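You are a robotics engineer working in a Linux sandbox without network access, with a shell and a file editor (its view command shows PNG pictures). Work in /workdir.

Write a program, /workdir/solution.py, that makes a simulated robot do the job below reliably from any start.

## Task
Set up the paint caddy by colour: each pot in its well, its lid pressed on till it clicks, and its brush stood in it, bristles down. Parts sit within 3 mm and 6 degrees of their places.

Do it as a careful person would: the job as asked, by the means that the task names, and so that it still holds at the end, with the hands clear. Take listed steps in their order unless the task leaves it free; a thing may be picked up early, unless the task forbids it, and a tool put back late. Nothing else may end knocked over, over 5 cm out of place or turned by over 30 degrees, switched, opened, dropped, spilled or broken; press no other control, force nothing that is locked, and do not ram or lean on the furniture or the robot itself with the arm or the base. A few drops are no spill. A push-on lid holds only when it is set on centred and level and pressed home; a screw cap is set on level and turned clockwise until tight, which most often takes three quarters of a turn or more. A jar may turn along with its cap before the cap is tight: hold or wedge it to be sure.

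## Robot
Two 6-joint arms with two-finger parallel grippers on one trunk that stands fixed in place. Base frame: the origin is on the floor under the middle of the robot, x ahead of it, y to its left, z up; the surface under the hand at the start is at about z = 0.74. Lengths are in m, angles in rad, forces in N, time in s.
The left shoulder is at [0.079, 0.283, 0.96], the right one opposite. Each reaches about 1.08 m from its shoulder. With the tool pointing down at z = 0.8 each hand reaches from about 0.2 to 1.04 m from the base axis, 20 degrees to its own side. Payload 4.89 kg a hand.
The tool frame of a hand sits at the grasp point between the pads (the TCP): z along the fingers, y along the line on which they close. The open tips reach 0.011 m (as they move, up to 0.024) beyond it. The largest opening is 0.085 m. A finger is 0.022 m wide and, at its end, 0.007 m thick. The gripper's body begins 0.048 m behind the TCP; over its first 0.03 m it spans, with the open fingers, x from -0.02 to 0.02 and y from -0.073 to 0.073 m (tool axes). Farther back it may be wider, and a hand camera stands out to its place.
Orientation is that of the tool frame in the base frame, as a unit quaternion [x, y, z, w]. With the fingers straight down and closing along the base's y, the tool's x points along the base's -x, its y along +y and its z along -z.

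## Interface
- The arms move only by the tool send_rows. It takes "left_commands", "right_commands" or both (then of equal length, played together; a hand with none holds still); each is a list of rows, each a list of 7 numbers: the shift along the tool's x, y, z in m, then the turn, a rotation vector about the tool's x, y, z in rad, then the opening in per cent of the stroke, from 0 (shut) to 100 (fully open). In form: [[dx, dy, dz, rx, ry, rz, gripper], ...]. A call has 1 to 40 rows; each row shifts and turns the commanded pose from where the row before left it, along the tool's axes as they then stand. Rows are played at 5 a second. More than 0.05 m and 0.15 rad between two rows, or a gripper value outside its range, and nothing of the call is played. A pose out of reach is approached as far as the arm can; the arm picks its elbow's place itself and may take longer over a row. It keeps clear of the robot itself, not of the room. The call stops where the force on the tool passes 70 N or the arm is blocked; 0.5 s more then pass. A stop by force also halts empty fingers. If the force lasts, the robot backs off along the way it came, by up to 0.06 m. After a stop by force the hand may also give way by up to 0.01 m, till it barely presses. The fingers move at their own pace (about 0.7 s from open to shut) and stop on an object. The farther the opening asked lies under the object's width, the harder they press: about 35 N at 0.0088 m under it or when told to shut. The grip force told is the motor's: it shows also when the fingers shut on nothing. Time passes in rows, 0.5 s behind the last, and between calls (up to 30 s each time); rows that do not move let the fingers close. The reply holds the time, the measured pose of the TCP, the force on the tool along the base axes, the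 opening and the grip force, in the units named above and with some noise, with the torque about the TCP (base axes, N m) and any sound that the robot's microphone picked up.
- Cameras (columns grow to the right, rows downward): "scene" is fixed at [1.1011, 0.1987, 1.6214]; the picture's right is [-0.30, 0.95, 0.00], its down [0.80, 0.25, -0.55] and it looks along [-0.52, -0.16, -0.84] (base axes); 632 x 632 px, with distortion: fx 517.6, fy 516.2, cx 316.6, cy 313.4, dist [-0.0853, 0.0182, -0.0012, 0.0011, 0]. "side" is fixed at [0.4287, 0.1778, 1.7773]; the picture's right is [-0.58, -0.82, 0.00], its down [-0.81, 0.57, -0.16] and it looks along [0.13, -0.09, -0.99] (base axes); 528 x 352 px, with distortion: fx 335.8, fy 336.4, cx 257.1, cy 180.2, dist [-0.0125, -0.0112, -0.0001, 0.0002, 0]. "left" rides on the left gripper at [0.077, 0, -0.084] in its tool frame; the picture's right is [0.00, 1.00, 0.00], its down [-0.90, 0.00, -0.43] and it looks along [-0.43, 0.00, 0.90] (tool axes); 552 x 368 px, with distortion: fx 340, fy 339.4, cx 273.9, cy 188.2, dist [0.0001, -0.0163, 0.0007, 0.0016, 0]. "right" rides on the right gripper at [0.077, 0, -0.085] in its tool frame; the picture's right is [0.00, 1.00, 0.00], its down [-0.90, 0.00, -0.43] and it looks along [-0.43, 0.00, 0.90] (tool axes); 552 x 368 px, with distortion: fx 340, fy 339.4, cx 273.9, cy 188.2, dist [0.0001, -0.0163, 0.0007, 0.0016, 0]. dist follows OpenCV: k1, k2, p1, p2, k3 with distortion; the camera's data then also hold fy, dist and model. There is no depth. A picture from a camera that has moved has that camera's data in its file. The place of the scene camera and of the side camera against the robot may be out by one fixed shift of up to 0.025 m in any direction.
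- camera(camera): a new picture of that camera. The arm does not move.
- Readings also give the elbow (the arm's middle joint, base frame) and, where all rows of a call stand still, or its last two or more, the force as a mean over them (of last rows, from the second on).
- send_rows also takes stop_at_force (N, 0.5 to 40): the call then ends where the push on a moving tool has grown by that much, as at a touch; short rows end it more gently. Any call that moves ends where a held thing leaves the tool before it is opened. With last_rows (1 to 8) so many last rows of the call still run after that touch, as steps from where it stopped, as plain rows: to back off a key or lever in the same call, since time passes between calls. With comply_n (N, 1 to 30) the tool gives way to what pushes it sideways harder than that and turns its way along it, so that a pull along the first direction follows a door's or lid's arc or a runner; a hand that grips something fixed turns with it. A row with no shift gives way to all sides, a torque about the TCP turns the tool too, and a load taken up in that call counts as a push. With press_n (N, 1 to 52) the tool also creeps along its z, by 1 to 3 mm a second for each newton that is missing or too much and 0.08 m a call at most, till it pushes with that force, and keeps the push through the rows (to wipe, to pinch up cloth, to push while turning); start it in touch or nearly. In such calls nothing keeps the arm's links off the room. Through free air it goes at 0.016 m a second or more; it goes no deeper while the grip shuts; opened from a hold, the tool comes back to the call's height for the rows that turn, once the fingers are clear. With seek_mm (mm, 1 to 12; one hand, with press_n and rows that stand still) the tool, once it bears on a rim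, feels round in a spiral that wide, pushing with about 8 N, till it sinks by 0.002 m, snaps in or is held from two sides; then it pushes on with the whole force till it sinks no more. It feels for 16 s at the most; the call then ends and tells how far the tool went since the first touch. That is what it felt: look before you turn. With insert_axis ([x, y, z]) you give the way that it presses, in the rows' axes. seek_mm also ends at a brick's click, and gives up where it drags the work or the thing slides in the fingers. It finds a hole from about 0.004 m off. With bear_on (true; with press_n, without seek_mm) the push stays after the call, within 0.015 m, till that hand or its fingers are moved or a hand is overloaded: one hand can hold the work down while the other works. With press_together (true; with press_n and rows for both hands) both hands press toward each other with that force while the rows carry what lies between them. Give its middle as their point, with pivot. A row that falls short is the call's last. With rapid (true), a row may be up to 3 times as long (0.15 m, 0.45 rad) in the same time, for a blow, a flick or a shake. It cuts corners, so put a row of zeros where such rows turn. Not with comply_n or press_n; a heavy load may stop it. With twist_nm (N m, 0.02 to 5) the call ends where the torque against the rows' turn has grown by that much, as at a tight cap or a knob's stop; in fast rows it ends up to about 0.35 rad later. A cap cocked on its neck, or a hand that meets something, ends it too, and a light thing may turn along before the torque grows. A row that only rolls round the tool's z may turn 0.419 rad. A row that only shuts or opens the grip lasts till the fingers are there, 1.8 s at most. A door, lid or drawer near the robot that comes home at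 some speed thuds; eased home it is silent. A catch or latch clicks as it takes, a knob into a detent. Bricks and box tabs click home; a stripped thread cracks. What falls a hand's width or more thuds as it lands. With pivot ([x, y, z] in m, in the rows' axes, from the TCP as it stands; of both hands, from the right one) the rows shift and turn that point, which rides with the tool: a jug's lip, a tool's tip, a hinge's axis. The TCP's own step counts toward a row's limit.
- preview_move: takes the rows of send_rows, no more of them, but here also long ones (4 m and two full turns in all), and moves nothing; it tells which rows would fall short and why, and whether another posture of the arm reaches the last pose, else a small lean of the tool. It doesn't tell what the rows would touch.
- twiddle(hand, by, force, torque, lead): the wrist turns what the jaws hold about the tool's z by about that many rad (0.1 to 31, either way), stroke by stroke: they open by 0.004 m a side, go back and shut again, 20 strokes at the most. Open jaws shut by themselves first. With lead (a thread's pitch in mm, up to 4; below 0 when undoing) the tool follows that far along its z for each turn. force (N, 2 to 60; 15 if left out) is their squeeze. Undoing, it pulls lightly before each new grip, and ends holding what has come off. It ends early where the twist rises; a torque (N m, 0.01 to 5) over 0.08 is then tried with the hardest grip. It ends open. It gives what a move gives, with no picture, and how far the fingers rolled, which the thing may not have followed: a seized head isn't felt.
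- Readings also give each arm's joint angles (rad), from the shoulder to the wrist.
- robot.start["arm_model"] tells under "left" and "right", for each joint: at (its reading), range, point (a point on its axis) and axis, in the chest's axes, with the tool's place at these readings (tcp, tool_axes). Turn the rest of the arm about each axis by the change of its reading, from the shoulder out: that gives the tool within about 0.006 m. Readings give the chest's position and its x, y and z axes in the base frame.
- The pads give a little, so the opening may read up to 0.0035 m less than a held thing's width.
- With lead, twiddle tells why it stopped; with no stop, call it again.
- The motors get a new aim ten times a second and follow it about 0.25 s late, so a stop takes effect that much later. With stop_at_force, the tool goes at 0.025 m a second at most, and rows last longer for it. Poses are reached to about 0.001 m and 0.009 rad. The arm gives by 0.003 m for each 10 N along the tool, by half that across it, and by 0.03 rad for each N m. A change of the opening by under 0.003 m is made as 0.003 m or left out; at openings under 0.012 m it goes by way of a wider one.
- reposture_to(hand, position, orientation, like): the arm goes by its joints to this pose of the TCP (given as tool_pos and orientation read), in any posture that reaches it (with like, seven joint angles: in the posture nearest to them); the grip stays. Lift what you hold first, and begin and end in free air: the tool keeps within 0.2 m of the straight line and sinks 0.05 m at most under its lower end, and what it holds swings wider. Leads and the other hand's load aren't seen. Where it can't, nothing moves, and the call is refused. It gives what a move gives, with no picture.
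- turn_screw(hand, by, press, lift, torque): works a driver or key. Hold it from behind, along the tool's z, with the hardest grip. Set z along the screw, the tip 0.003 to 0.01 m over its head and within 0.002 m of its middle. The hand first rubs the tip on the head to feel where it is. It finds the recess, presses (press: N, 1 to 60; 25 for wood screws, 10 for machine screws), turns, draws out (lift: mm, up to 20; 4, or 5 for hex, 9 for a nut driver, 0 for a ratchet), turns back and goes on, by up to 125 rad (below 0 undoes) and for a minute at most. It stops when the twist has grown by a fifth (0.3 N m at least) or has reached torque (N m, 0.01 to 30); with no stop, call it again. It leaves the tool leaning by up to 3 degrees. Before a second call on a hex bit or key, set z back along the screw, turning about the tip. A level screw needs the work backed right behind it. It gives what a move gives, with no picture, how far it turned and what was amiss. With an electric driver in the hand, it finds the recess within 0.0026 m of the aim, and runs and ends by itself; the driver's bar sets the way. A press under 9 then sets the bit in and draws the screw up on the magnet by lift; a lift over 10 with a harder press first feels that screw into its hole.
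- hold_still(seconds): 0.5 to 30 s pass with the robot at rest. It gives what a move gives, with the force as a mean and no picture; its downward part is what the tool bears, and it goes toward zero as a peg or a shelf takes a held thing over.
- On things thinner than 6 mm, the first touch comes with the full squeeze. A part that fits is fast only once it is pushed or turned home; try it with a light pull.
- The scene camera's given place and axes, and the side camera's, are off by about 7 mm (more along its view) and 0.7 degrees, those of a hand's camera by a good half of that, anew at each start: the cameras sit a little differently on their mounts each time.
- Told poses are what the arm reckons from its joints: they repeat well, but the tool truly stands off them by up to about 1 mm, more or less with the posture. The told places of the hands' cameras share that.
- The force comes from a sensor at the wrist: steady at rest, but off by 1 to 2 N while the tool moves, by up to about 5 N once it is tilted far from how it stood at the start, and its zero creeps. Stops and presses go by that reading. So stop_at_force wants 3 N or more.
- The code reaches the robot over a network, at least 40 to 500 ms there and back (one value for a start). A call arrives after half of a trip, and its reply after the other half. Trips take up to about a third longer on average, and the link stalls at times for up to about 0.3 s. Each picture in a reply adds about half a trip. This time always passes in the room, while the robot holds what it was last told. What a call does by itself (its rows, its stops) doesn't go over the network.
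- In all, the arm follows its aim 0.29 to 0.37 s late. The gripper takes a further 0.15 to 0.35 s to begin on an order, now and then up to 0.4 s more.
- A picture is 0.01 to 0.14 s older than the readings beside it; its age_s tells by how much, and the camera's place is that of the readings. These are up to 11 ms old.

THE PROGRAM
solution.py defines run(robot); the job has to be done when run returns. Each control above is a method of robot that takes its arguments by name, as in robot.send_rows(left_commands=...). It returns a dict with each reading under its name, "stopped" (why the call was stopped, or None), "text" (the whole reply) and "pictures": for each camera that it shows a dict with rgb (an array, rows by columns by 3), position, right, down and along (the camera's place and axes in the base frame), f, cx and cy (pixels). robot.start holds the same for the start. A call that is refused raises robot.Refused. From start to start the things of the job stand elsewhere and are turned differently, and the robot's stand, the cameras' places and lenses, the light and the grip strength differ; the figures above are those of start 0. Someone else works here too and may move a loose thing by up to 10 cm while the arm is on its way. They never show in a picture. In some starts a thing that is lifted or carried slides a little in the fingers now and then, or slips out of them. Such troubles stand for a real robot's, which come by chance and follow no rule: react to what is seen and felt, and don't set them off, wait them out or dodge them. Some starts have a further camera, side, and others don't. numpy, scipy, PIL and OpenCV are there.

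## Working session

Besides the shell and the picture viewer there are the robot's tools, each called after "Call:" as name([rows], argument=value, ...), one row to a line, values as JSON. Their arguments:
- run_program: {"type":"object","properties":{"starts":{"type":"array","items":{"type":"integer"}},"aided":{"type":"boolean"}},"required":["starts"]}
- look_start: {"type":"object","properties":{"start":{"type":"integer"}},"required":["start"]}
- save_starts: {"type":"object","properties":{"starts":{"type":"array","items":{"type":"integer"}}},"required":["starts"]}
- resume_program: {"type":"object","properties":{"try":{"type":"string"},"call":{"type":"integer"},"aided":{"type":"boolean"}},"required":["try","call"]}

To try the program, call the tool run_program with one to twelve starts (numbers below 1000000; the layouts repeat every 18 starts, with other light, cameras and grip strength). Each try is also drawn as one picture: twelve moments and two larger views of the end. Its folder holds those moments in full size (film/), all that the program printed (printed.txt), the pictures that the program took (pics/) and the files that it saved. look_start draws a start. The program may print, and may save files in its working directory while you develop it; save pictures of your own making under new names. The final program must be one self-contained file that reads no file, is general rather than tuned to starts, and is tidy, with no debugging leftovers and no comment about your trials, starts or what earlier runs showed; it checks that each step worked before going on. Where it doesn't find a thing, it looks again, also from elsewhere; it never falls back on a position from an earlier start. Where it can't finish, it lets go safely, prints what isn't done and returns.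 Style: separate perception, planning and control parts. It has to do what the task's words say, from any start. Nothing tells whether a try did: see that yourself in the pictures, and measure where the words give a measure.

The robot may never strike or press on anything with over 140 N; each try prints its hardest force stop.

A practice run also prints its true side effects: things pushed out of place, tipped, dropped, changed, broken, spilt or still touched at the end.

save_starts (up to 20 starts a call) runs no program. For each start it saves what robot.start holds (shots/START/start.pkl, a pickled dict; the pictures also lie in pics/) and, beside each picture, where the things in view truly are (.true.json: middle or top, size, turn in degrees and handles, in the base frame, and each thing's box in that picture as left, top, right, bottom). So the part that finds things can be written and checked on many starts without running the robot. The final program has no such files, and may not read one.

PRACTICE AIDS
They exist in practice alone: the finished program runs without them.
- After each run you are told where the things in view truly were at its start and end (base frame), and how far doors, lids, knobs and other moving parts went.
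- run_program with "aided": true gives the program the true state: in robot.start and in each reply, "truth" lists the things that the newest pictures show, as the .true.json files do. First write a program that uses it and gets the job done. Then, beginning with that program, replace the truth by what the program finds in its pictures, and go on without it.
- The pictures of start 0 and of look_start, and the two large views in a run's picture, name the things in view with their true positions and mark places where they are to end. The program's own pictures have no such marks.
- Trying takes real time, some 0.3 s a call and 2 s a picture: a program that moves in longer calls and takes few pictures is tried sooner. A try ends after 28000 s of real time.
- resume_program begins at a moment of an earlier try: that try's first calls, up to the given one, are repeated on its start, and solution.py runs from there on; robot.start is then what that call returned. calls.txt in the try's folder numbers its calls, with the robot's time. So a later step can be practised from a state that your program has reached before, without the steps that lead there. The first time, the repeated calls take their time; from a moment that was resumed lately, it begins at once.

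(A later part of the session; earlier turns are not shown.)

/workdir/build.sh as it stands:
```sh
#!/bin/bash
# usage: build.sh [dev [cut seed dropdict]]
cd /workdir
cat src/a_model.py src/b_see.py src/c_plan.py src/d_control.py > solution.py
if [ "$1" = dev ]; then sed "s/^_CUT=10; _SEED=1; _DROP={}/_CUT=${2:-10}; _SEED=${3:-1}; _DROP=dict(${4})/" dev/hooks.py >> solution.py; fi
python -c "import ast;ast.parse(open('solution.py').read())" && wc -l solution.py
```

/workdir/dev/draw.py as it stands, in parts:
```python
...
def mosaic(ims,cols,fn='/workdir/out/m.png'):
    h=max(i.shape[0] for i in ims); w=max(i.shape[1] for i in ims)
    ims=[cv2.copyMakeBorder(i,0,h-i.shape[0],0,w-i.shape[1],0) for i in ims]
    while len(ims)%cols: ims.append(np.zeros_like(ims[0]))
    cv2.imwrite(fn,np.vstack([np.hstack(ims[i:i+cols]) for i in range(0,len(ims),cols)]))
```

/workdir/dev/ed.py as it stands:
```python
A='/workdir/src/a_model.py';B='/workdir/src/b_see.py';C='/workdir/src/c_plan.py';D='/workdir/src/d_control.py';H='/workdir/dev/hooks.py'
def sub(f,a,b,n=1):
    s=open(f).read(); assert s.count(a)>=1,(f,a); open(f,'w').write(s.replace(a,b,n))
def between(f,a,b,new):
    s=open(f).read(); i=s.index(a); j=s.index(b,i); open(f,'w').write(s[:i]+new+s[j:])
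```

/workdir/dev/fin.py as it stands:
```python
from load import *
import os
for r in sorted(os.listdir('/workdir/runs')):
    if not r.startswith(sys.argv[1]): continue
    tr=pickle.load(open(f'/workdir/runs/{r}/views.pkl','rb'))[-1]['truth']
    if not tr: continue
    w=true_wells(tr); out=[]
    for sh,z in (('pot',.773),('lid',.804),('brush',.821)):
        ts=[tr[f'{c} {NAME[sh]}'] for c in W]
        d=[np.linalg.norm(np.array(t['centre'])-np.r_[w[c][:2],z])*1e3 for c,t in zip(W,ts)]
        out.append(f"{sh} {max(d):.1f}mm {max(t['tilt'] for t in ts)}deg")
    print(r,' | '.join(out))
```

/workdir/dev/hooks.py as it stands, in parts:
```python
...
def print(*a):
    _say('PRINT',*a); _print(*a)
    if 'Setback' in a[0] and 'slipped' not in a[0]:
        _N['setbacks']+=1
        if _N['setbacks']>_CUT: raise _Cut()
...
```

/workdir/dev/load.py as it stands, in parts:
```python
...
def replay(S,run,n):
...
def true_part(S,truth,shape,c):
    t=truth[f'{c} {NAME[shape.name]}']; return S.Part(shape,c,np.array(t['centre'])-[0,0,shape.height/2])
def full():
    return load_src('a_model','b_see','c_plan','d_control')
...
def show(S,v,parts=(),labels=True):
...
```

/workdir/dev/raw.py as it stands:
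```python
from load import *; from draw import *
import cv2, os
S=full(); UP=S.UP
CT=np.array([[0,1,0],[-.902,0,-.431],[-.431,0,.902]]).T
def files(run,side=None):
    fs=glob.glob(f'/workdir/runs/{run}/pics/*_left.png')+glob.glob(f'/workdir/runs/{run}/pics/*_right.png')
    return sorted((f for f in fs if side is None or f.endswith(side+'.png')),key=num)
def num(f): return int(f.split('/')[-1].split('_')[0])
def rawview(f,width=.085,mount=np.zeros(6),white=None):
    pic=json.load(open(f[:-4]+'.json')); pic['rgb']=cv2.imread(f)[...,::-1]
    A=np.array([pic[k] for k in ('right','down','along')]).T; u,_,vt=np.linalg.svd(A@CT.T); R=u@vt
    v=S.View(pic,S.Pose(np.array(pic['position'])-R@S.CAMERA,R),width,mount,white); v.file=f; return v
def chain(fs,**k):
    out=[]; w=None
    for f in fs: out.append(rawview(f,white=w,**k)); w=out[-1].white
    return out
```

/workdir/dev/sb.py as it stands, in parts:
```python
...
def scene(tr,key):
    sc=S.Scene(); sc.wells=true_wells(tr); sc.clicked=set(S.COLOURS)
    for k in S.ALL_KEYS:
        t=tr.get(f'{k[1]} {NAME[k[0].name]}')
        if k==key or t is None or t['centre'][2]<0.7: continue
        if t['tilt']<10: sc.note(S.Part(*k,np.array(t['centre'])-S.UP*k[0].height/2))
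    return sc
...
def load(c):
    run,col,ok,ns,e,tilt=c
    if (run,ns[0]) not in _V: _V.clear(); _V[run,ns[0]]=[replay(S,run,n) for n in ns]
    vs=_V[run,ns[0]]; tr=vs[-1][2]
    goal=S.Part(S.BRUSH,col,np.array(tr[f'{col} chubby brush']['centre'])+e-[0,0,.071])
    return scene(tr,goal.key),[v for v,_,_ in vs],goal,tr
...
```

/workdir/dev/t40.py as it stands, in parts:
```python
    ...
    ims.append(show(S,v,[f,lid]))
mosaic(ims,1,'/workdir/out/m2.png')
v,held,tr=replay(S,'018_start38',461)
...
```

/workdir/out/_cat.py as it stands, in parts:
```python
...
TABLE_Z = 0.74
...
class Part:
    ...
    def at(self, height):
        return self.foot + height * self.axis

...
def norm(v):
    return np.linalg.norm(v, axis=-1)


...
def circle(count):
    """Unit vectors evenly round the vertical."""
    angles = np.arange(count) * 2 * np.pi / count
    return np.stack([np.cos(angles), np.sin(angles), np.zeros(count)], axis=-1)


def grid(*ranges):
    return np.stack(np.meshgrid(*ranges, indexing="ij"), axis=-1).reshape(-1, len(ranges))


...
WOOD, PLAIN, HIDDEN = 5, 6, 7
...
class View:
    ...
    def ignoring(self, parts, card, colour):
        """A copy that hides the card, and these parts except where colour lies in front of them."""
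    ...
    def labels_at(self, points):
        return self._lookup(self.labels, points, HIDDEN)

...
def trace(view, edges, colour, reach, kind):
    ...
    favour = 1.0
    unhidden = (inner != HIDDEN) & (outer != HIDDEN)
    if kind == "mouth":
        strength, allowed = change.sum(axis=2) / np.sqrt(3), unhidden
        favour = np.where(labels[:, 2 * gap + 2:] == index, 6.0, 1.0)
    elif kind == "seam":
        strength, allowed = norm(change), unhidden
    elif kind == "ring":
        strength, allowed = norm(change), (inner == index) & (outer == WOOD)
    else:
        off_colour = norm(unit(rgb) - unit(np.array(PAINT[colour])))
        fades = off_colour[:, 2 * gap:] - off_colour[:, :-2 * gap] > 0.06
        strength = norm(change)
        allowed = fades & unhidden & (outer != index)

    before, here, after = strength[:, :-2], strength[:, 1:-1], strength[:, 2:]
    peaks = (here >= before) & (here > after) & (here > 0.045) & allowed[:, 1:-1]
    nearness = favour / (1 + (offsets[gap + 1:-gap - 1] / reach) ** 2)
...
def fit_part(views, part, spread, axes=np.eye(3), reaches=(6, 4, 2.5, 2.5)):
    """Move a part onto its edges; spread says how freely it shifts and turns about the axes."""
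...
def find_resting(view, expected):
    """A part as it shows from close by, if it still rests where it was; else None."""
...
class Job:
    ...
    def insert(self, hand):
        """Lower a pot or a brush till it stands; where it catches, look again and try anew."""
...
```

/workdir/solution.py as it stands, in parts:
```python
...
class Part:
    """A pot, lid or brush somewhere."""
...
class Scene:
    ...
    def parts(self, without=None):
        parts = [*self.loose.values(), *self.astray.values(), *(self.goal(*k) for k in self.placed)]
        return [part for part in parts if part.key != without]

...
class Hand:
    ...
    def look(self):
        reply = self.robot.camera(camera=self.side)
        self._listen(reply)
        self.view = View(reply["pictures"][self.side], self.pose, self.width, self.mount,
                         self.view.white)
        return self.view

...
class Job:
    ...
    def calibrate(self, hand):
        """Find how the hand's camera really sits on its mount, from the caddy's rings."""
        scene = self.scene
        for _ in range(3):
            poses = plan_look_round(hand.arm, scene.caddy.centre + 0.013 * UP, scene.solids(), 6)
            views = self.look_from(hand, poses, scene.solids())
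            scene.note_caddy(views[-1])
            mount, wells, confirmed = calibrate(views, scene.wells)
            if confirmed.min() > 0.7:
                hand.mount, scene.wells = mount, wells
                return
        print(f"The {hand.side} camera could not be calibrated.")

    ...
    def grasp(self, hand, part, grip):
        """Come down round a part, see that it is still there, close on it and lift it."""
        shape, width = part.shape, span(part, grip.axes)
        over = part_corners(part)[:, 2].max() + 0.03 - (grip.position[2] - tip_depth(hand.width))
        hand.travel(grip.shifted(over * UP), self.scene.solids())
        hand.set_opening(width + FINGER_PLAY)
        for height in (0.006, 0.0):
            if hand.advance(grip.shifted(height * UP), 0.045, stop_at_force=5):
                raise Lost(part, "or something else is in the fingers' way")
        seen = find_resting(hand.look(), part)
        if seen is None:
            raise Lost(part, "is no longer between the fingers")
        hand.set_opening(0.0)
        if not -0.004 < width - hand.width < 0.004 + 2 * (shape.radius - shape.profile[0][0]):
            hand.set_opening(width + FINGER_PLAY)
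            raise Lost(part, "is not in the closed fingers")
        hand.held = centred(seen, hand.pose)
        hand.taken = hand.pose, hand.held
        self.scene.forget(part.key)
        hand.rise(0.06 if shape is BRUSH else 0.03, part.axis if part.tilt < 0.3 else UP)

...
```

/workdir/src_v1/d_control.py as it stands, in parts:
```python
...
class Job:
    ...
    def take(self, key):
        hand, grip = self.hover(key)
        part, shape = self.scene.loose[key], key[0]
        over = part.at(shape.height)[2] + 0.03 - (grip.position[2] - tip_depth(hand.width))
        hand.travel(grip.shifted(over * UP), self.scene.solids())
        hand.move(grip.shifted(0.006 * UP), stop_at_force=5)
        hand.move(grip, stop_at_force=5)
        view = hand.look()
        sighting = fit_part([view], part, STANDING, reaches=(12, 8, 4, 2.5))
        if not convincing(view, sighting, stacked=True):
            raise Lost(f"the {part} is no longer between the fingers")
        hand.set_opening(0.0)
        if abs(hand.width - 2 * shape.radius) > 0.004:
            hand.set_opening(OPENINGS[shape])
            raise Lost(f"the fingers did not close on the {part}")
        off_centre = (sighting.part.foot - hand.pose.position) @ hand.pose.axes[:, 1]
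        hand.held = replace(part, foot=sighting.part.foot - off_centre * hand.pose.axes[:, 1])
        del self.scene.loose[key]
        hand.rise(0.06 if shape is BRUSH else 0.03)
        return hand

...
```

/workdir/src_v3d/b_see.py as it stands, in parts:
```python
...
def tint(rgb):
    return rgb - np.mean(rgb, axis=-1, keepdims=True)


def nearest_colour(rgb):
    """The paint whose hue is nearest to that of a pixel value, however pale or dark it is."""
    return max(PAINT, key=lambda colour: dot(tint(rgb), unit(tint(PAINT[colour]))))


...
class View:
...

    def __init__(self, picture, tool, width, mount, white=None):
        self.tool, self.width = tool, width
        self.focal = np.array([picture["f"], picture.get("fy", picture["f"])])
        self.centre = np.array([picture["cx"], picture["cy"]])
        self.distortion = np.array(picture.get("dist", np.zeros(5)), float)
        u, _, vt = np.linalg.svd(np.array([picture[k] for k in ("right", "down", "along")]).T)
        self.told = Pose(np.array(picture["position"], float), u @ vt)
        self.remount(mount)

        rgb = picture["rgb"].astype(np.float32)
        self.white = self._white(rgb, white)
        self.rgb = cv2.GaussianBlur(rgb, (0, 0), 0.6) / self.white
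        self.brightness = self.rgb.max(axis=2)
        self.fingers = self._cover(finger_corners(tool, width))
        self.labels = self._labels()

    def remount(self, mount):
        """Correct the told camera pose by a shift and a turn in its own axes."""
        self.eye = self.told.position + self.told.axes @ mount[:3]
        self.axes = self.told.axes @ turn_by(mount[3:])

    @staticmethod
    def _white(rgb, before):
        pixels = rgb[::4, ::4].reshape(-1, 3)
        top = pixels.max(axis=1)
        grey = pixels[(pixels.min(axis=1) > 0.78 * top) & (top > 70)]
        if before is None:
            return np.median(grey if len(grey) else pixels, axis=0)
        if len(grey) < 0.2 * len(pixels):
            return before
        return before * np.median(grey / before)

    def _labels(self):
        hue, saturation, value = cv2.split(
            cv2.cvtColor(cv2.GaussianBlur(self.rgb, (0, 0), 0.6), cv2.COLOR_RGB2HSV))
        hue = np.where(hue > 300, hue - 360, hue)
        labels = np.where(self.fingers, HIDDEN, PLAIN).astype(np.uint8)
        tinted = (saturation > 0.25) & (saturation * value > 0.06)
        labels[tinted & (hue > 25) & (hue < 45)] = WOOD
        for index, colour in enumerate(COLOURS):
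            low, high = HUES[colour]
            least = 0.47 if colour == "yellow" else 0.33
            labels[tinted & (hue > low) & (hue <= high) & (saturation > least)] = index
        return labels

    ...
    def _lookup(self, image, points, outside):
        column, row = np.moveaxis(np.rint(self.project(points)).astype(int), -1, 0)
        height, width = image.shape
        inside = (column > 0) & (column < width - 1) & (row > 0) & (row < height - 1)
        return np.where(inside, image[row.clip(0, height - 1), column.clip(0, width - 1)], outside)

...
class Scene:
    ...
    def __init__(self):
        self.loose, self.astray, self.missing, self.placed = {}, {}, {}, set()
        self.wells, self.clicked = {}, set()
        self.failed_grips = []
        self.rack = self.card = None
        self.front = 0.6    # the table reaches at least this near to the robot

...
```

View /workdir/out/m.png

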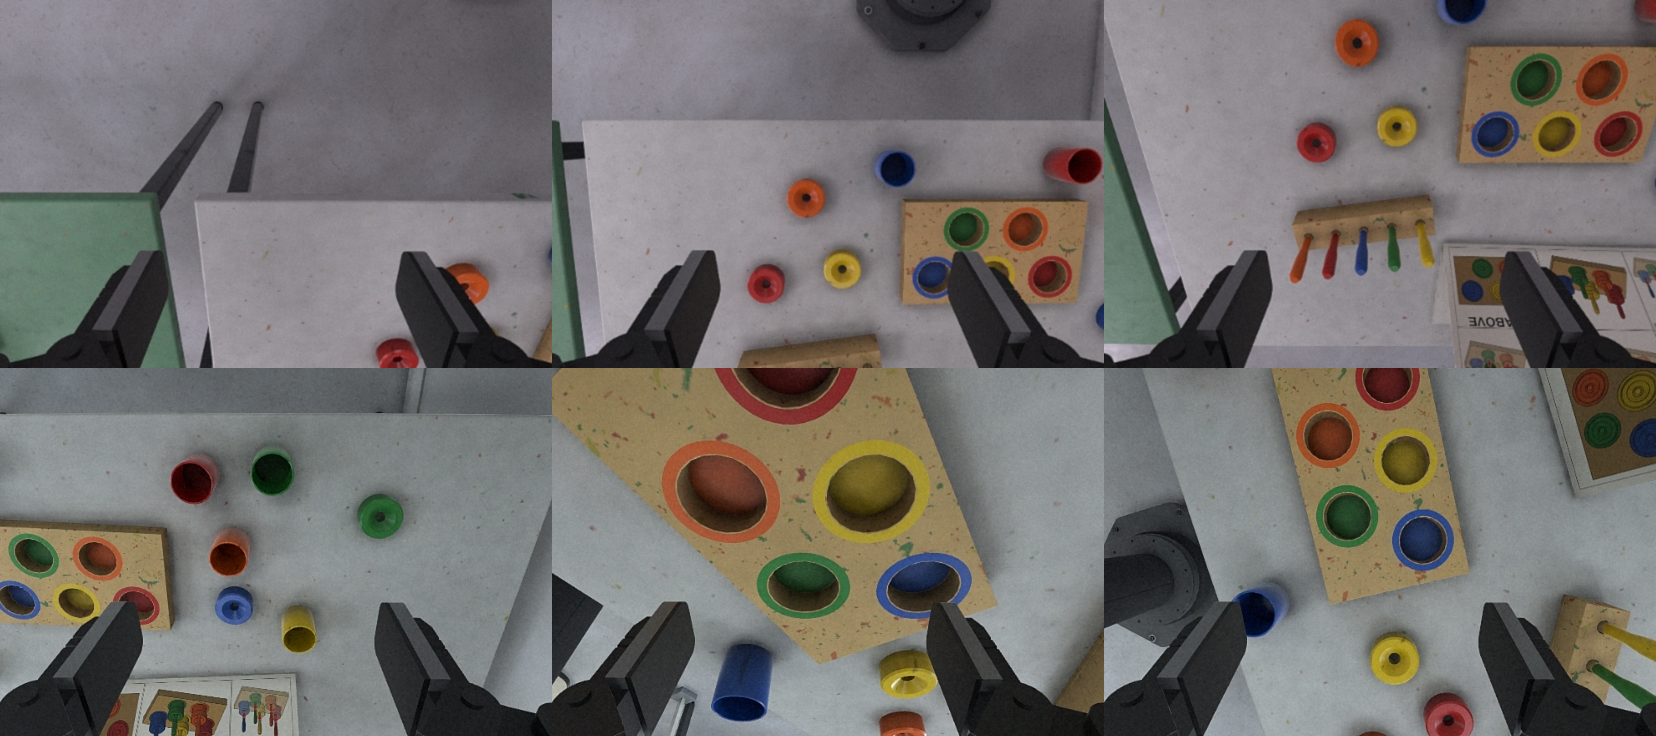

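```bash
cd /workdir/dev; python - <<'E'
from ed import *
between(B,'''    @staticmethod
    def _white(rgb, before):''','''    def _labels(self):''','''    def _white(self, rgb, before):
        """The table's grey. Only a view of much of the table tells its tint."""
        spots = grid(np.arange(0.45, 0.95, 0.01), np.arange(-0.5, 0.5, 0.01), [TABLE_Z])
        table = greys(np.transpose([self._lookup(plane, spots, 0.0) for plane in cv2.split(rgb)]))
        white = np.median(table, axis=0) if len(table) > 0.2 * len(spots) else before
        pixels = rgb[::4, ::4].reshape(-1, 3)
        grey = greys(pixels)
        if len(grey) > 0.2 * len(pixels):
            white = white * np.median(grey / white)
        return white.astype(np.float32)

''')
sub(B,'''def nearest_colour(rgb):''','''def greys(pixels):
    top = pixels.max(axis=1)
    return pixels[(pixels.min(axis=1) > 0.78 * top) & (top > 70)]


def nearest_colour(rgb):''')
sub(B,"def __init__(self, picture, tool, width, mount, white=None):","def __init__(self, picture, tool, width, mount, white=np.full(3, 128.0)):")
E
grep -n "def _white" -A14 ../src/b_see.py; sed -i 's/white=None):/white=np.full(3,128.)):/; s/out=\[\]; w=None/out=[]; w=np.full(3,128.)/' raw.py; time OMP_NUM_THREADS=1 python calreg.py /workdir/out/cal1.pkl
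```

```text
69:    def _white(self, rgb, before):
70-        """The table's grey. Only a view of much of the table tells its tint."""
71-        spots = grid(np.arange(0.45, 0.95, 0.01), np.arange(-0.5, 0.5, 0.01), [TABLE_Z])
72-        table = greys(np.transpose([self._lookup(plane, spots, 0.0) for plane in cv2.split(rgb)]))
73-        white = np.median(table, axis=0) if len(table) > 0.2 * len(spots) else before
74-        pixels = rgb[::4, ::4].reshape(-1, 3)
75-        grey = greys(pixels)
76-        if len(grey) > 0.2 * len(pixels):
77-            white = white * np.median(grey / white)
78-        return white.astype(np.float32)
79-
80-    def _labels(self):
81-        hue, saturation, value = cv2.split(
82-            cv2.cvtColor(cv2.GaussianBlur(self.rgb, (0, 0), 0.6), cv2.COLOR_RGB2HSV))
83-        hue = np.where(hue > 300, hue - 360, hue)
150 min share pct [0.   0.   0.75 0.84 0.92 0.95]
019_start54 left [0.96 1.   0.   0.   0.93 0.89] fit_ring ok 1.00
019_start54 right [0.94 0.94 0.   0.   0.96 0.91] fit_ring ok 1.00
021_start70 left [0.98 0.97 0.   0.   0.96 0.95] fit_ring ok 1.00
021_start70 right [0.97 0.87 0.   0.   0.97 0.96] fit_ring ok 1.00
025_start90 left [0.99 0.99 0.   0.   0.96 0.95] fit_ring ok 1.00
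025_start90 right [0.96 0.95 0.   0.   0.95 0.92] fit_ring ok 1.00
023_start78 left [0.58 0.96 0.95 0.97 0.95 0.94] fit_ring ok 1.00
025_start92 right [0.72 0.89 0.9  0.86 0.9  0.92] fit_ring ok 1.00
fit_ring [1. 1. 1. 1. 1.]
wood hue [34.1 34.5 35.3 36.9 37.1] sat [0.39 0.4  0.42 0.43 0.44]
red hue [0.1 0.3 1.  1.9 3.4] sat [0.63 0.65 0.7  0.73 0.74]
yellow hue [47.5 47.7 48.5 49.  49.2] sat [0.68 0.73 0.76 0.79 0.79]
blue hue [222.3 222.5 223.3 224.5 225.2] sat [0.55 0.6  0.64 0.67 0.68]
orange hue [16.5 16.8 17.4 18.2 18.3] sat [0.69 0.73 0.76 0.79 0.8 ]
green hue [118.3 122.1 125.5 127.4 127.9] sat [0.45 0.46 0.5  0.53 0.53]
real	0m31.057s
user	0m58.013s
sys	0m2.962s
```

```bash
cd /workdir/dev; python - <<'E'
from ed import *
sub(B,'''        strength, allowed = norm(change), (inner == index) & (outer == WOOD)
''','''        paint, wood = (cv2.dilate(np.uint8(labels == label), np.ones((1, 5), np.uint8)) > 0
                       for label in (index, WOOD))
        strength, allowed = norm(change), paint[:, :-2 * gap] & wood[:, 2 * gap:] & unhidden
''')
E
time OMP_NUM_THREADS=1 python calreg.py /workdir/out/cal2.pkl | head -11; python - <<'E'
import pickle,numpy as np
a,b,c=(pickle.load(open(f'/workdir/out/cal{i}.pkl','rb')) for i in range(3))
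for x,y in ((a,b),(b,c)):
    d=np.array([np.abs(p[2]-q[2])*1e3 for p,q in zip(x,y) if q[4].min()>0]); print(np.percentile(d,(50,95,100),axis=0).round(2))
    d=np.array([max(np.linalg.norm(p[3][k]-q[3][k]) for k in p[3])*1e3 for p,q in zip(x,y) if q[4].min()>0]); print('wells',np.percentile(d,(50,95,100)).round(2))
E
```

```text
150 min share pct [0.   0.   0.8  0.94 0.97 0.97]
019_start54 left [0.99 1.   0.   0.   0.99 0.99] fit_ring ok 1.00
019_start54 right [0.98 0.96 0.   0.   0.98 0.96] fit_ring ok 1.00
021_start70 left [0.99 0.99 0.   0.   0.99 0.98] fit_ring ok 1.00
021_start70 right [0.99 0.87 0.   0.   1.   0.98] fit_ring ok 1.00
025_start90 left [0.99 1.   0.   0.   0.99 0.97] fit_ring ok 1.00
025_start90 right [0.98 0.97 0.   0.   0.98 0.98] fit_ring ok 1.00
023_start78 left [0.68 0.98 0.98 0.98 0.96 0.98] fit_ring ok 1.00
025_start92 right [0.8  0.97 0.98 0.96 0.97 0.96] fit_ring ok 1.00
fit_ring [1. 1. 1. 1. 1.]
wood hue [34.1 34.5 35.3 36.9 37.1] sat [0.39 0.4  0.42 0.43 0.44]
[[0.   0.   0.01 0.01 0.02 0.04]
 [0.02 0.01 0.05 0.05 0.09 0.18]
 [0.06 0.02 0.13 0.09 0.29 0.42]]
wells [0.01 0.03 0.06]
[[0.01 0.01 0.02 0.02 0.04 0.08]
 [0.03 0.02 0.09 0.08 0.18 0.33]
 [0.08 0.03 0.25 0.22 0.23 0.59]]
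wells [0.02 0.06 0.11]
real	0m32.413s
user	1m1.341s
sys	0m2.465s
```

```bash
cd /workdir/dev; python - <<'E'
from ed import *
sub(D,"if confirmed.min() > 0.7:","if confirmed.min() > 0.5:")
E
cd ..; cp solution.py out/solution_v3_clean.py; ./build.sh dev 16 5
```

```text
2272 solution.py
```

Call:
run_program(starts=[114,115,121,123], aided=true)

```text
start 114: the program ran to its end; ended at 965 s after 526 calls; force stops 0; side effects: none; picture: runs/028_start114/film.png
truly, at the start (base frame, m): paint caddy middle [0.72, 0.035, 0.753], turned -93.0 degrees; red paint pot middle [0.572, 0.228, 0.767], turned 48.0 degrees; red chubby brush middle [0.85, -0.313, 0.817], turned -118.0 degrees; yellow paint pot middle [0.799, 0.361, 0.767], turned -71.0 degrees; yellow chubby brush middle [0.912, -0.196, 0.817], turned -118.0 degrees; blue paint pot middle [0.559, -0.078, 0.767], turned 21.0 degrees; blue chubby brush middle [0.871, -0.274, 0.817], turned -118.0 degrees; orange paint pot middle [0.67, 0.265, 0.767], turned -10.0 degrees; orange chubby brush middle [0.83, -0.352, 0.817], turned -118.0 degrees; green paint pot middle [0.561, 0.321, 0.767], turned -53.0 degrees; green chubby brush middle [0.891, -0.235, 0.817], turned -118.0 degrees; red funnel lid middle [0.726, -0.273, 0.751], turned 160.0 degrees; yellow funnel lid middle [0.685, -0.181, 0.751], turned 29.0 degrees; blue funnel lid middle [0.771, 0.264, 0.751], turned 67.0 degrees; orange funnel lid middle [0.625, -0.297, 0.751], turned -118.0 degrees; green funnel lid middle [0.627, 0.465, 0.751], turned -34.0 degrees
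truly, at the end (base frame, m): paint caddy middle [0.721, 0.035, 0.753], turned -93.0 degrees; red paint pot middle [0.762, 0.121, 0.773], turned 70.0 degrees; red chubby brush middle [0.761, 0.121, 0.821], turned -147.0 degrees; yellow paint pot middle [0.758, 0.034, 0.773], turned -101.0 degrees; yellow chubby brush middle [0.757, 0.034, 0.821], turned -140.0 degrees; blue paint pot middle [0.754, -0.056, 0.773], turned 33.0 degrees; blue chubby brush middle [0.754, -0.055, 0.821], turned -156.0 degrees; orange paint pot middle [0.685, 0.08, 0.773], turned -26.0 degrees; orange chubby brush middle [0.685, 0.081, 0.821], turned -80.0 degrees; green paint pot middle [0.682, -0.007, 0.773], turned -82.0 degrees; green chubby brush middle [0.683, -0.007, 0.821], turned -95.0 degrees; red funnel lid middle [0.762, 0.121, 0.804], turned -148.0 degrees; yellow funnel lid middle [0.758, 0.034, 0.804], turned 36.0 degrees; blue funnel lid middle [0.754, -0.056, 0.804], turned 37.0 degrees; orange funnel lid middle [0.685, 0.08, 0.804], turned -87.0 degrees; green funnel lid middle [0.682, -0.007, 0.804], turned -78.0 degrees
Setback: the yellow brush is no longer between the fingers.
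The caddy is set up.
calls 526 robot time 965.3 cpu 45

start 115: the program ran to its end; ended at 766 s after 502 calls; force stops 0; side effects: none; picture: runs/028_start115/film.png
truly, at the start (base frame, m): paint caddy middle [0.617, 0.048, 0.753], turned -6.0 degrees; red paint pot middle [0.458, 0.235, 0.767], turned 61.0 degrees; red chubby brush middle [0.815, -0.331, 0.817], turned -85.0 degrees; yellow paint pot middle [0.718, 0.326, 0.767], turned 64.0 degrees; yellow chubby brush middle [0.805, -0.2, 0.817], turned -85.0 degrees; blue paint pot middle [0.502, -0.127, 0.767], turned -40.0 degrees; blue chubby brush middle [0.812, -0.287, 0.817], turned -85.0 degrees; orange paint pot middle [0.587, 0.202, 0.767], turned 166.0 degrees; orange chubby brush middle [0.819, -0.375, 0.817], turned -85.0 degrees; green paint pot middle [0.594, 0.301, 0.767], turned -161.0 degrees; green chubby brush middle [0.808, -0.243, 0.817], turned -85.0 degrees; red funnel lid middle [0.697, -0.249, 0.751], turned -2.0 degrees; yellow funnel lid middle [0.652, -0.113, 0.751], turned -173.0 degrees; blue funnel lid middle [0.693, 0.198, 0.751], turned -133.0 degrees; orange funnel lid middle [0.591, -0.251, 0.751], turned -153.0 degrees; green funnel lid middle [0.582, 0.397, 0.751], turned 119.0 degrees
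truly, at the end (base frame, m): paint caddy middle [0.617, 0.048, 0.753], turned -6.0 degrees; red paint pot middle [0.534, 0.095, 0.773], turned 46.0 degrees; red chubby brush middle [0.533, 0.094, 0.821], turned -47.0 degrees; yellow paint pot middle [0.622, 0.084, 0.773], turned 41.0 degrees; yellow chubby brush middle [0.621, 0.083, 0.821], turned -63.0 degrees; blue paint pot middle [0.71, 0.075, 0.773], turned -18.0 degrees; blue chubby brush middle [0.71, 0.074, 0.821], turned 27.0 degrees; orange paint pot middle [0.569, 0.015, 0.773], turned 158.0 degrees; orange chubby brush middle [0.569, 0.015, 0.821], turned 35.0 degrees; green paint pot middle [0.657, 0.004, 0.773], turned 169.0 degrees; green chubby brush middle [0.657, 0.003, 0.821], turned 20.0 degrees; red funnel lid middle [0.534, 0.095, 0.804], turned 50.0 degrees; yellow funnel lid middle [0.622, 0.084, 0.804], turned -158.0 degrees; blue funnel lid middle [0.71, 0.075, 0.804], turned -141.0 degrees; orange funnel lid middle [0.569, 0.015, 0.804], turned -123.0 degrees; green funnel lid middle [0.657, 0.004, 0.804], turned 96.0 degrees
The caddy is set up.
calls 502 robot time 765.8 cpu 43

start 121: the program ran to its end; ended at 985 s after 579 calls; force stops 0; side effects: none; picture: runs/028_start121/film.png
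truly, at the start (base frame, m): paint caddy middle [0.7, -0.078, 0.753], turned -90.0 degrees; red paint pot middle [0.565, 0.023, 0.767], turned 132.0 degrees; red chubby brush middle [0.892, -0.399, 0.817], turned -82.0 degrees; yellow paint pot middle [0.911, 0.356, 0.767], turned 58.0 degrees; yellow chubby brush middle [0.873, -0.268, 0.817], turned -82.0 degrees; blue paint pot middle [0.57, -0.234, 0.767], turned 8.0 degrees; blue chubby brush middle [0.886, -0.355, 0.817], turned -82.0 degrees; orange paint pot middle [0.624, 0.137, 0.767], turned -75.0 degrees; orange chubby brush middle [0.898, -0.442, 0.817], turned -82.0 degrees; green paint pot middle [0.793, 0.37, 0.767], turned -20.0 degrees; green chubby brush middle [0.879, -0.312, 0.817], turned -82.0 degrees; red funnel lid middle [0.754, -0.424, 0.751], turned -175.0 degrees; yellow funnel lid middle [0.73, -0.305, 0.751], turned -72.0 degrees; blue funnel lid middle [0.816, 0.141, 0.751], turned 152.0 degrees; orange funnel lid middle [0.618, -0.361, 0.751], turned -22.0 degrees; green funnel lid middle [0.607, 0.33, 0.751], turned -172.0 degrees
truly, at the end (base frame, m): paint caddy middle [0.701, -0.078, 0.753], turned -90.0 degrees; red paint pot middle [0.737, 0.011, 0.773], turned 124.0 degrees; red chubby brush middle [0.737, 0.011, 0.821], turned 16.0 degrees; yellow paint pot middle [0.738, -0.077, 0.773], turned 20.0 degrees; yellow chubby brush middle [0.739, -0.076, 0.821], turned -6.0 degrees; blue paint pot middle [0.739, -0.167, 0.773], turned 7.0 degrees; blue chubby brush middle [0.738, -0.166, 0.821], turned 8.0 degrees; orange paint pot middle [0.663, -0.034, 0.773], turned -87.0 degrees; orange chubby brush middle [0.662, -0.035, 0.821], turned -52.0 degrees; green paint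 pot middle [0.664, -0.123, 0.773], turned -58.0 degrees; green chubby brush middle [0.663, -0.124, 0.821], turned -67.0 degrees; red funnel lid middle [0.737, 0.011, 0.804], turned -138.0 degrees; yellow funnel lid middle [0.738, -0.077, 0.804], turned -50.0 degrees; blue funnel lid middle [0.739, -0.167, 0.804], turned 122.0 degrees; orange funnel lid middle [0.663, -0.034, 0.804], turned 15.0 degrees; green funnel lid middle [0.664, -0.123, 0.804], turned 150.0 degrees
Setback: the orange lid has slipped out of the fingers.
Setback: the orange lid is no longer between the fingers.
The caddy is set up.
calls 579 robot time 985.3 cpu 50

start 123: the program ran to its end; ended at 974 s after 575 calls; force stops 0; side effects: none; picture: runs/028_start123/film.png
truly, at the start (base frame, m): paint caddy middle [0.715, -0.1, 0.753], turned 158.0 degrees; red paint pot middle [0.51, 0.028, 0.767], turned 176.0 degrees; red chubby brush middle [0.873, -0.407, 0.817], turned -115.0 degrees; yellow paint pot middle [0.831, 0.238, 0.767], turned 87.0 degrees; yellow chubby brush middle [0.93, -0.288, 0.817], turned -115.0 degrees; blue paint pot middle [0.52, -0.333, 0.767], turned -108.0 degrees; blue chubby brush middle [0.892, -0.368, 0.817], turned -115.0 degrees; orange paint pot middle [0.592, 0.088, 0.767], turned -40.0 degrees; orange chubby brush middle [0.854, -0.447, 0.817], turned -115.0 degrees; green paint pot middle [0.707, 0.237, 0.767], turned 63.0 degrees; green chubby brush middle [0.911, -0.328, 0.817], turned -115.0 degrees; red funnel lid middle [0.722, -0.453, 0.751], turned 111.0 degrees; yellow funnel lid middle [0.678, -0.288, 0.751], turned 84.0 degrees; blue funnel lid middle [0.73, 0.125, 0.751], turned -165.0 degrees; orange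 funnel lid middle [0.536, -0.433, 0.751], turned 120.0 degrees; green funnel lid middle [0.508, 0.239, 0.751], turned 23.0 degrees
truly, at the end (base frame, m): paint caddy middle [0.716, -0.1, 0.753], turned 158.0 degrees; red paint pot middle [0.783, -0.167, 0.773], turned 153.0 degrees; red chubby brush middle [0.783, -0.167, 0.821], turned -168.0 degrees; yellow paint pot middle [0.703, -0.134, 0.773], turned 58.0 degrees; yellow chubby brush middle [0.702, -0.134, 0.821], turned -146.0 degrees; blue paint pot middle [0.62, -0.101, 0.773], turned -87.0 degrees; blue chubby brush middle [0.622, -0.101, 0.821], turned -93.0 degrees; orange paint pot middle [0.771, -0.081, 0.773], turned -77.0 degrees; orange chubby brush middle [0.77, -0.081, 0.821], turned -93.0 degrees; green paint pot middle [0.689, -0.048, 0.773], turned 41.0 degrees; green chubby brush middle [0.69, -0.047, 0.821], turned -153.0 degrees; red funnel lid middle [0.783, -0.167, 0.804], turned 133.0 degrees; yellow funnel lid middle [0.703, -0.134, 0.804], turned 98.0 degrees; blue funnel lid middle [0.62, -0.101, 0.804], turned 179.0 degrees; orange funnel lid middle [0.771, -0.081, 0.804], turned 173.0 degrees; green funnel lid middle [0.689, -0.048, 0.804], turned 0.0 degrees
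Setback: the blue pot is not where it was.
Setback: the red brush can't be made out in the fingers.
Setback: the yellow brush is no longer between the fingers.
The caddy is set up.
calls 575 robot time 973.9 cpu 47
```

```bash
cd /workdir; for r in 114 121 123; do echo == $r; grep -n -E "PRINT Setback.*(no longer|made out)" -B4 runs/028_start$r/trace.txt | cut -c1-170; grep -E "PRINT|noted" runs/028_start$r/trace.txt | grep -A1 -E "no longer" | cut -c1-150; done; cd dev; python fin.py 028; cat hv.py; cat draw.py
```

```text
== 114
532-  #390 t709 r n1 d27.4 g40  pos [0.9096, -0.2007, 0.9436] F [0.0, 0.2, -1.0] w 0.0344 0.0 
533-  #391 t712 r n2 d56.6 g40 {'stop_at_force': 5} pos [0.9085, -0.1989, 0.8868] F [-0.7, 1.0, -0.9] w 0.0344 0.1 
534-  #392 t714 r n1 d5.8 g40 {'stop_at_force': 5} pos [0.9089, -0.1999, 0.8806] F [0.1, 1.0, -0.6] w 0.0344 0.1 
535-  #393 cam right
536:PRINT Setback: the yellow brush is no longer between the fingers.
PRINT Setback: the yellow brush is no longer between the fingers.
   noted yellow brush [ 0.911 -0.195  0.817] [-0.  0.  1.] loose err [-0.6, 0.6, -0.4] true_tilt 0
== 121
505-  #375 t628 r n1 d0.0 g87  pos [0.6327, -0.3023, 0.8038] F [0.0, -1.4, 0.6] w 0.0739 0.0 
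506-  #376 t630 r n1 d33.4 g87 {'stop_at_force': 5} pos [0.6321, -0.3021, 0.7708] F [0.2, -1.0, 0.1] w 0.0739 0.0 
507-  #377 t631 r n1 d6.5 g87 {'stop_at_force': 5} pos [0.6329, -0.3034, 0.7647] F [-0.4, -0.7, 0.3] w 0.0739 0.0 
508-  #378 cam right
509:PRINT Setback: the orange lid is no longer between the fingers.
PRINT Setback: the orange lid is no longer between the fingers.
   noted orange lid [ 0.571 -0.351  0.751] [ 0.01 -0.01  1.  ] loose err [2.0, -1.0, 0.1] true_tilt 0
== 123
553-  #414 t694 r n5 d135.6 g0  pos [0.7887, -0.2999, 0.9706] F [0.1, -0.8, -0.7] w 0.0168 43.2 
554-  #415 t696 r n5 d135.3 g0  pos [0.8006, -0.1638, 0.9711] F [0.2, -0.9, -0.2] w 0.0168 43.6 
555-  #416 t697 r n1 d9.4 g0  pos [0.8009, -0.1641, 0.9805] F [0.1, 0.2, -0.8] w 0.0168 43.0 
556-  #417 cam right
557:PRINT Setback: the red brush can't be made out in the fingers.
--
624-  #463 t775 r n1 d28.3 g40  pos [0.9283, -0.294, 0.9435] F [0.1, 0.1, 0.1] w 0.034 0.1 
625-  #464 t778 r n2 d56.5 g40 {'stop_at_force': 5} pos [0.9276, -0.2935, 0.8867] F [0.6, 0.7, 0.6] w 0.034 0.0 
626-  #465 t779 r n1 d5.7 g40 {'stop_at_force': 5} pos [0.9263, -0.2928, 0.8811] F [0.6, 0.7, 0.7] w 0.034 0.1 
627-  #466 cam right
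628:PRINT Setback: the yellow brush is no longer between the fingers.
PRINT Setback: the yellow brush is no longer between the fingers.
   noted yellow brush [ 0.93  -0.29   0.817] [-0.  0.  1.] loose err [-0.4, -1.6, 0.2] true_tilt 0
028_start114 pot 1.3mm 0deg | lid 1.3mm 0deg | brush 2.1mm 0deg
028_start115 pot 1.8mm 0deg | lid 1.8mm 0deg | brush 2.8mm 0deg
028_start121 pot 1.6mm 0deg | lid 1.6mm 0deg | brush 2.2mm 0deg
028_start123 pot 1.1mm 0deg | lid 1.1mm 0deg | brush 1.6mm 0deg
from load import *; from draw import *
S=full()
ims=[]
for a in sys.argv[1:]:
    run,n=a.split(':'); v,held,tr=replay(S,run,int(n))
    t=tr[f'{held.colour} chubby brush']
    f=S.find_held(v,held); sight=S.handle_end(v,held)
    eye=S.unit(v.eye-held.at(.047))
    print(a,'exp err',((held.middle-t['centre'])*1e3).round(1),'tilt %.1f'%np.degrees(held.tilt),'found',f and (((f.middle-t['centre'])*1e3).round(1),round(np.degrees(f.tilt),1)),'true',t['tilt'],'endon %.2f'%S.angle_between(eye,held.axis),'sight',sight is not None)
    im=show(S,v,[],False)
    for p,col in ((held,(255,0,255)),(f,(255,255,0))):
        if p:
            for fn in (S.outline_edges,S.seam_edges):
                e=fn(p.shape,p.foot[None],p.axis[None],v.eye,48)
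                for q in v.project(e.points[e.valid]): cv2.circle(im,tuple(np.rint(q*8).astype(int)),6,col,-1,cv2.LINE_AA,3)
    if sight is not None:
        q=v.project((v.eye+.1*sight)[None])[0].astype(int); cv2.line(im,(q[0]-30,q[1]),(q[0]-18,q[1]),(0,0,0),1)
    ims.append(cv2.resize(im[:,176:376],None,fx=2,fy=2))
mosaic(ims,min(len(ims),4))
import numpy as np, cv2
def overlay(S,v,parts,sc=4,pad=14,gain=None):
    pts=[]
    for p,col in parts:
        for fn in [S.outline_edges]+[S.mouth_edges]*bool(p.shape.mouths):
            e=fn(p.shape,p.foot[None],p.axis[None],v.eye,64); pts+=[(q,col) for q in v.project(e.points[e.valid])]
    a=np.array([q for q,_ in pts]); lo=np.maximum(a.min(0)-pad,0).astype(int); hi=np.minimum(a.max(0)+pad,[552,368]).astype(int)
    c=v.rgb[lo[1]:hi[1],lo[0]:hi[0]]
    im=(np.sqrt((c/ (gain or np.percentile(c,99))).clip(0,1))*255).astype(np.uint8)
    im=np.ascontiguousarray(cv2.resize(im,None,fx=sc,fy=sc,interpolation=cv2.INTER_CUBIC)[...,::-1])
    for q,col in pts: cv2.circle(im,tuple(np.rint(((q-lo+.5)*sc-.5)*8).astype(int)),10,col,-1,cv2.LINE_AA,3)
    return im
def mosaic(ims,cols,fn='/workdir/out/m.png'):
    h=max(i.shape[0] for i in ims); w=max(i.shape[1] for i in ims)
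    ims=[cv2.copyMakeBorder(i,0,h-i.shape[0],0,w-i.shape[1],0) for i in ims]
    while len(ims)%cols: ims.append(np.zeros_like(ims[0]))
    cv2.imwrite(fn,np.vstack([np.hstack(ims[i:i+cols]) for i in range(0,len(ims),cols)]))
```

```bash
cd /workdir/dev; python - <<'E'
from load import *; from draw import *
S=full(); ims=[]
for run,n in (('028_start114',393),('028_start123',466)):
    v,_,tr=replay(S,run,n); p=true_part(S,tr,S.BRUSH,'yellow')
    s=S.fit_part([v],p,S.RESTING,reaches=(12,8,4,2.5))
    def col(views,low,high):
        pts=p.at(np.linspace(low,high,8)[:,None,None])+.004*S.circle(6); l=np.array([w.labels_at(pts) for w in views]); return np.bincount(l.ravel(),minlength=8)
    print(run,s.outline,((s.part.middle-p.middle)*1e3).round(1),np.degrees(s.part.tilt).round(1),col([v],.09,.135),col([v.ignoring([p],None,'yellow')],.148,.158),S.find_resting(v,p) is not None)
    im=show(S,v,[p]); ims+=[cv2.resize(np.hstack([im[:,176:376],im[:,552+176:552+376]]),None,fx=2,fy=2)]
mosaic(ims,2)
E
python hv.py 028_start123:417 >/dev/null; cp ../out/m.png ../out/m2.png;  python hv.py 028_start123:417; python - <<'E'
import sys; sys.path.insert(0,'/workdir/dev')
from load import *; from draw import *
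S=full(); ims=[]
for run,n in (('028_start114',393),('028_start123',466)):
    v,_,tr=replay(S,run,n); p=true_part(S,tr,S.BRUSH,'yellow')
    im=show(S,v,[p]); ims+=[cv2.resize(np.hstack([im[:,176:376],im[:,552+176:552+376]]),None,fx=2,fy=2)]
cv2.imwrite('/workdir/out/m.png',np.hstack(ims+[cv2.imread('/workdir/out/m2.png')]))
E
```

```text
028_start114 0.3392857142857143 [-0.3  1.  -0. ] 1.2 [ 0 25  0  0 22  0  1  0] [ 0  0  0  0  0  0 17 31] False
028_start123 0.3392857142857143 [-0.2 -1.5  0.5] 0.4 [ 0 27  0  0 21  0  0  0] [ 0  0  0  0  0  0 25 23] False
028_start123:417 exp err [-1.   0.6  0. ] tilt 0.2 found None true 1 endon 0.42 sight False
```

View /workdir/out/m.png

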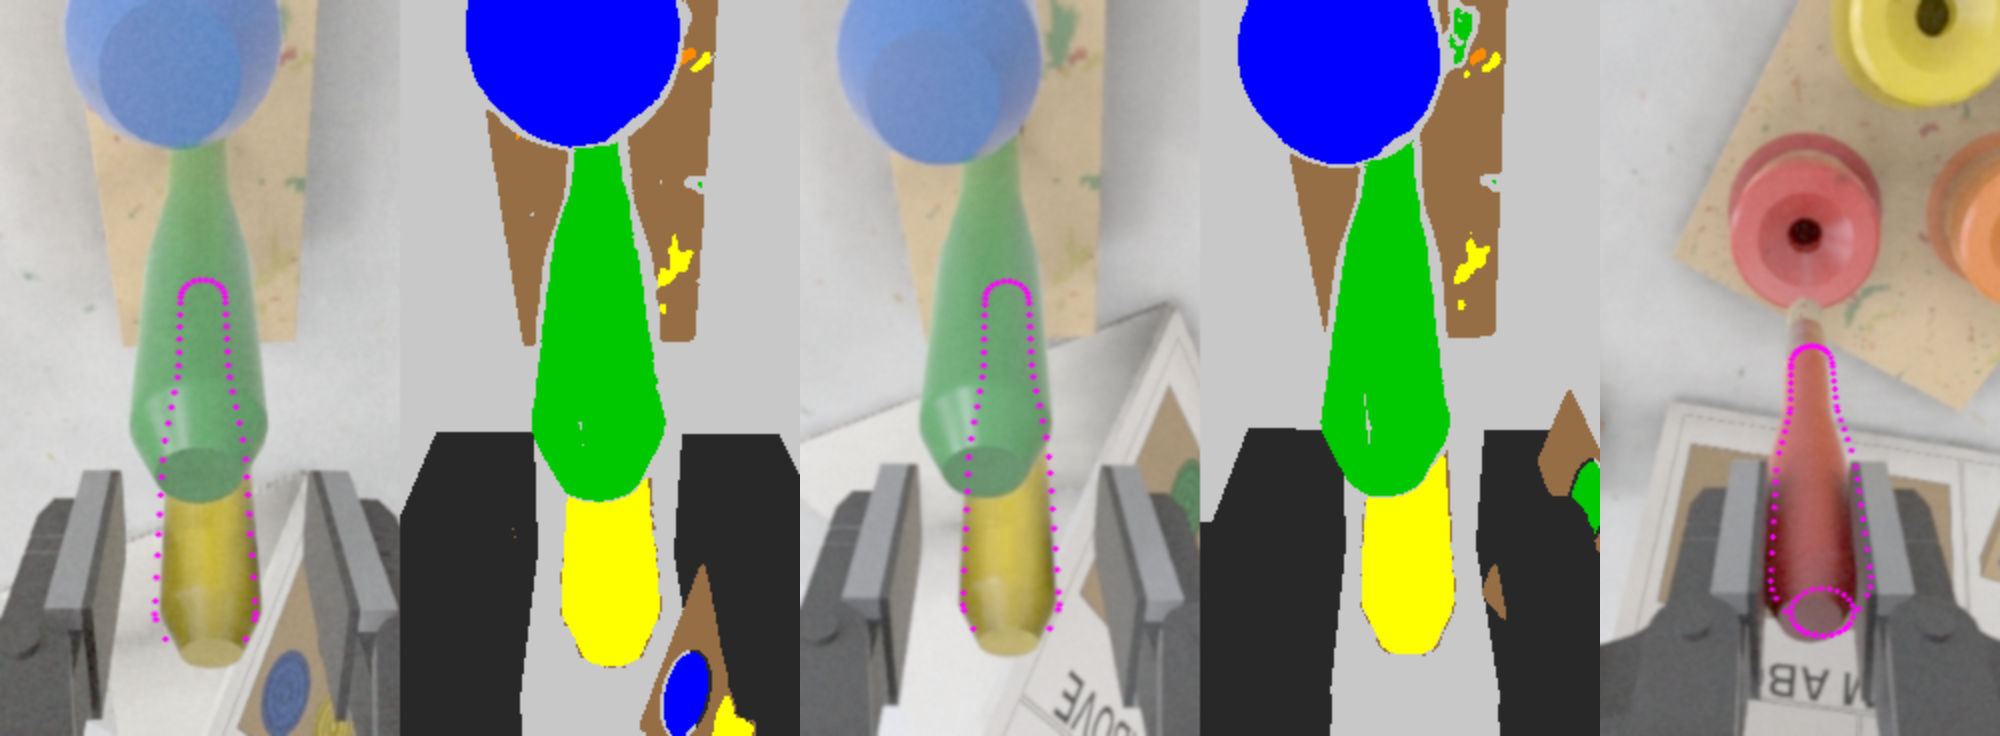

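```bash
cd /workdir/dev; python - <<'E'
from ed import *
sub(D,'''        seen = find_resting(hand.look(), part)
''','''        view = hand.look()
        without_others = view.ignoring(self.scene.parts(part.key), None, part.colour)
        seen = find_resting(view, part) or find_resting(without_others, part)
''')
E
python - <<'E'
from load import *
import sb
S=sb.S
for run,n in (('028_start114',393),('028_start123',466),('028_start121',378)):
    v,_,tr=replay(S,run,n); 
    p=true_part(S,tr,S.BRUSH,'yellow') if n!=378 else S.Part(S.LID,'orange',np.array([.6325,-.303,.74]))
    sc=sb.scene(tr,p.key)
    f=S.find_resting(v.ignoring(sc.parts(p.key),None,p.colour),p); print(run,f and ((f.middle-p.middle)*1e3).round(1))
E
cd ..; ./build.sh; awk 'length>100' solution.py; md5sum solution.py; cp -r src src_v3e
```

```text
028_start114 [0. 0. 0.]
028_start123 [0. 0. 0.]
028_start121 None
2152 solution.py
8df09820b00e819d0c81a9affbb8ad6c  solution.py
```

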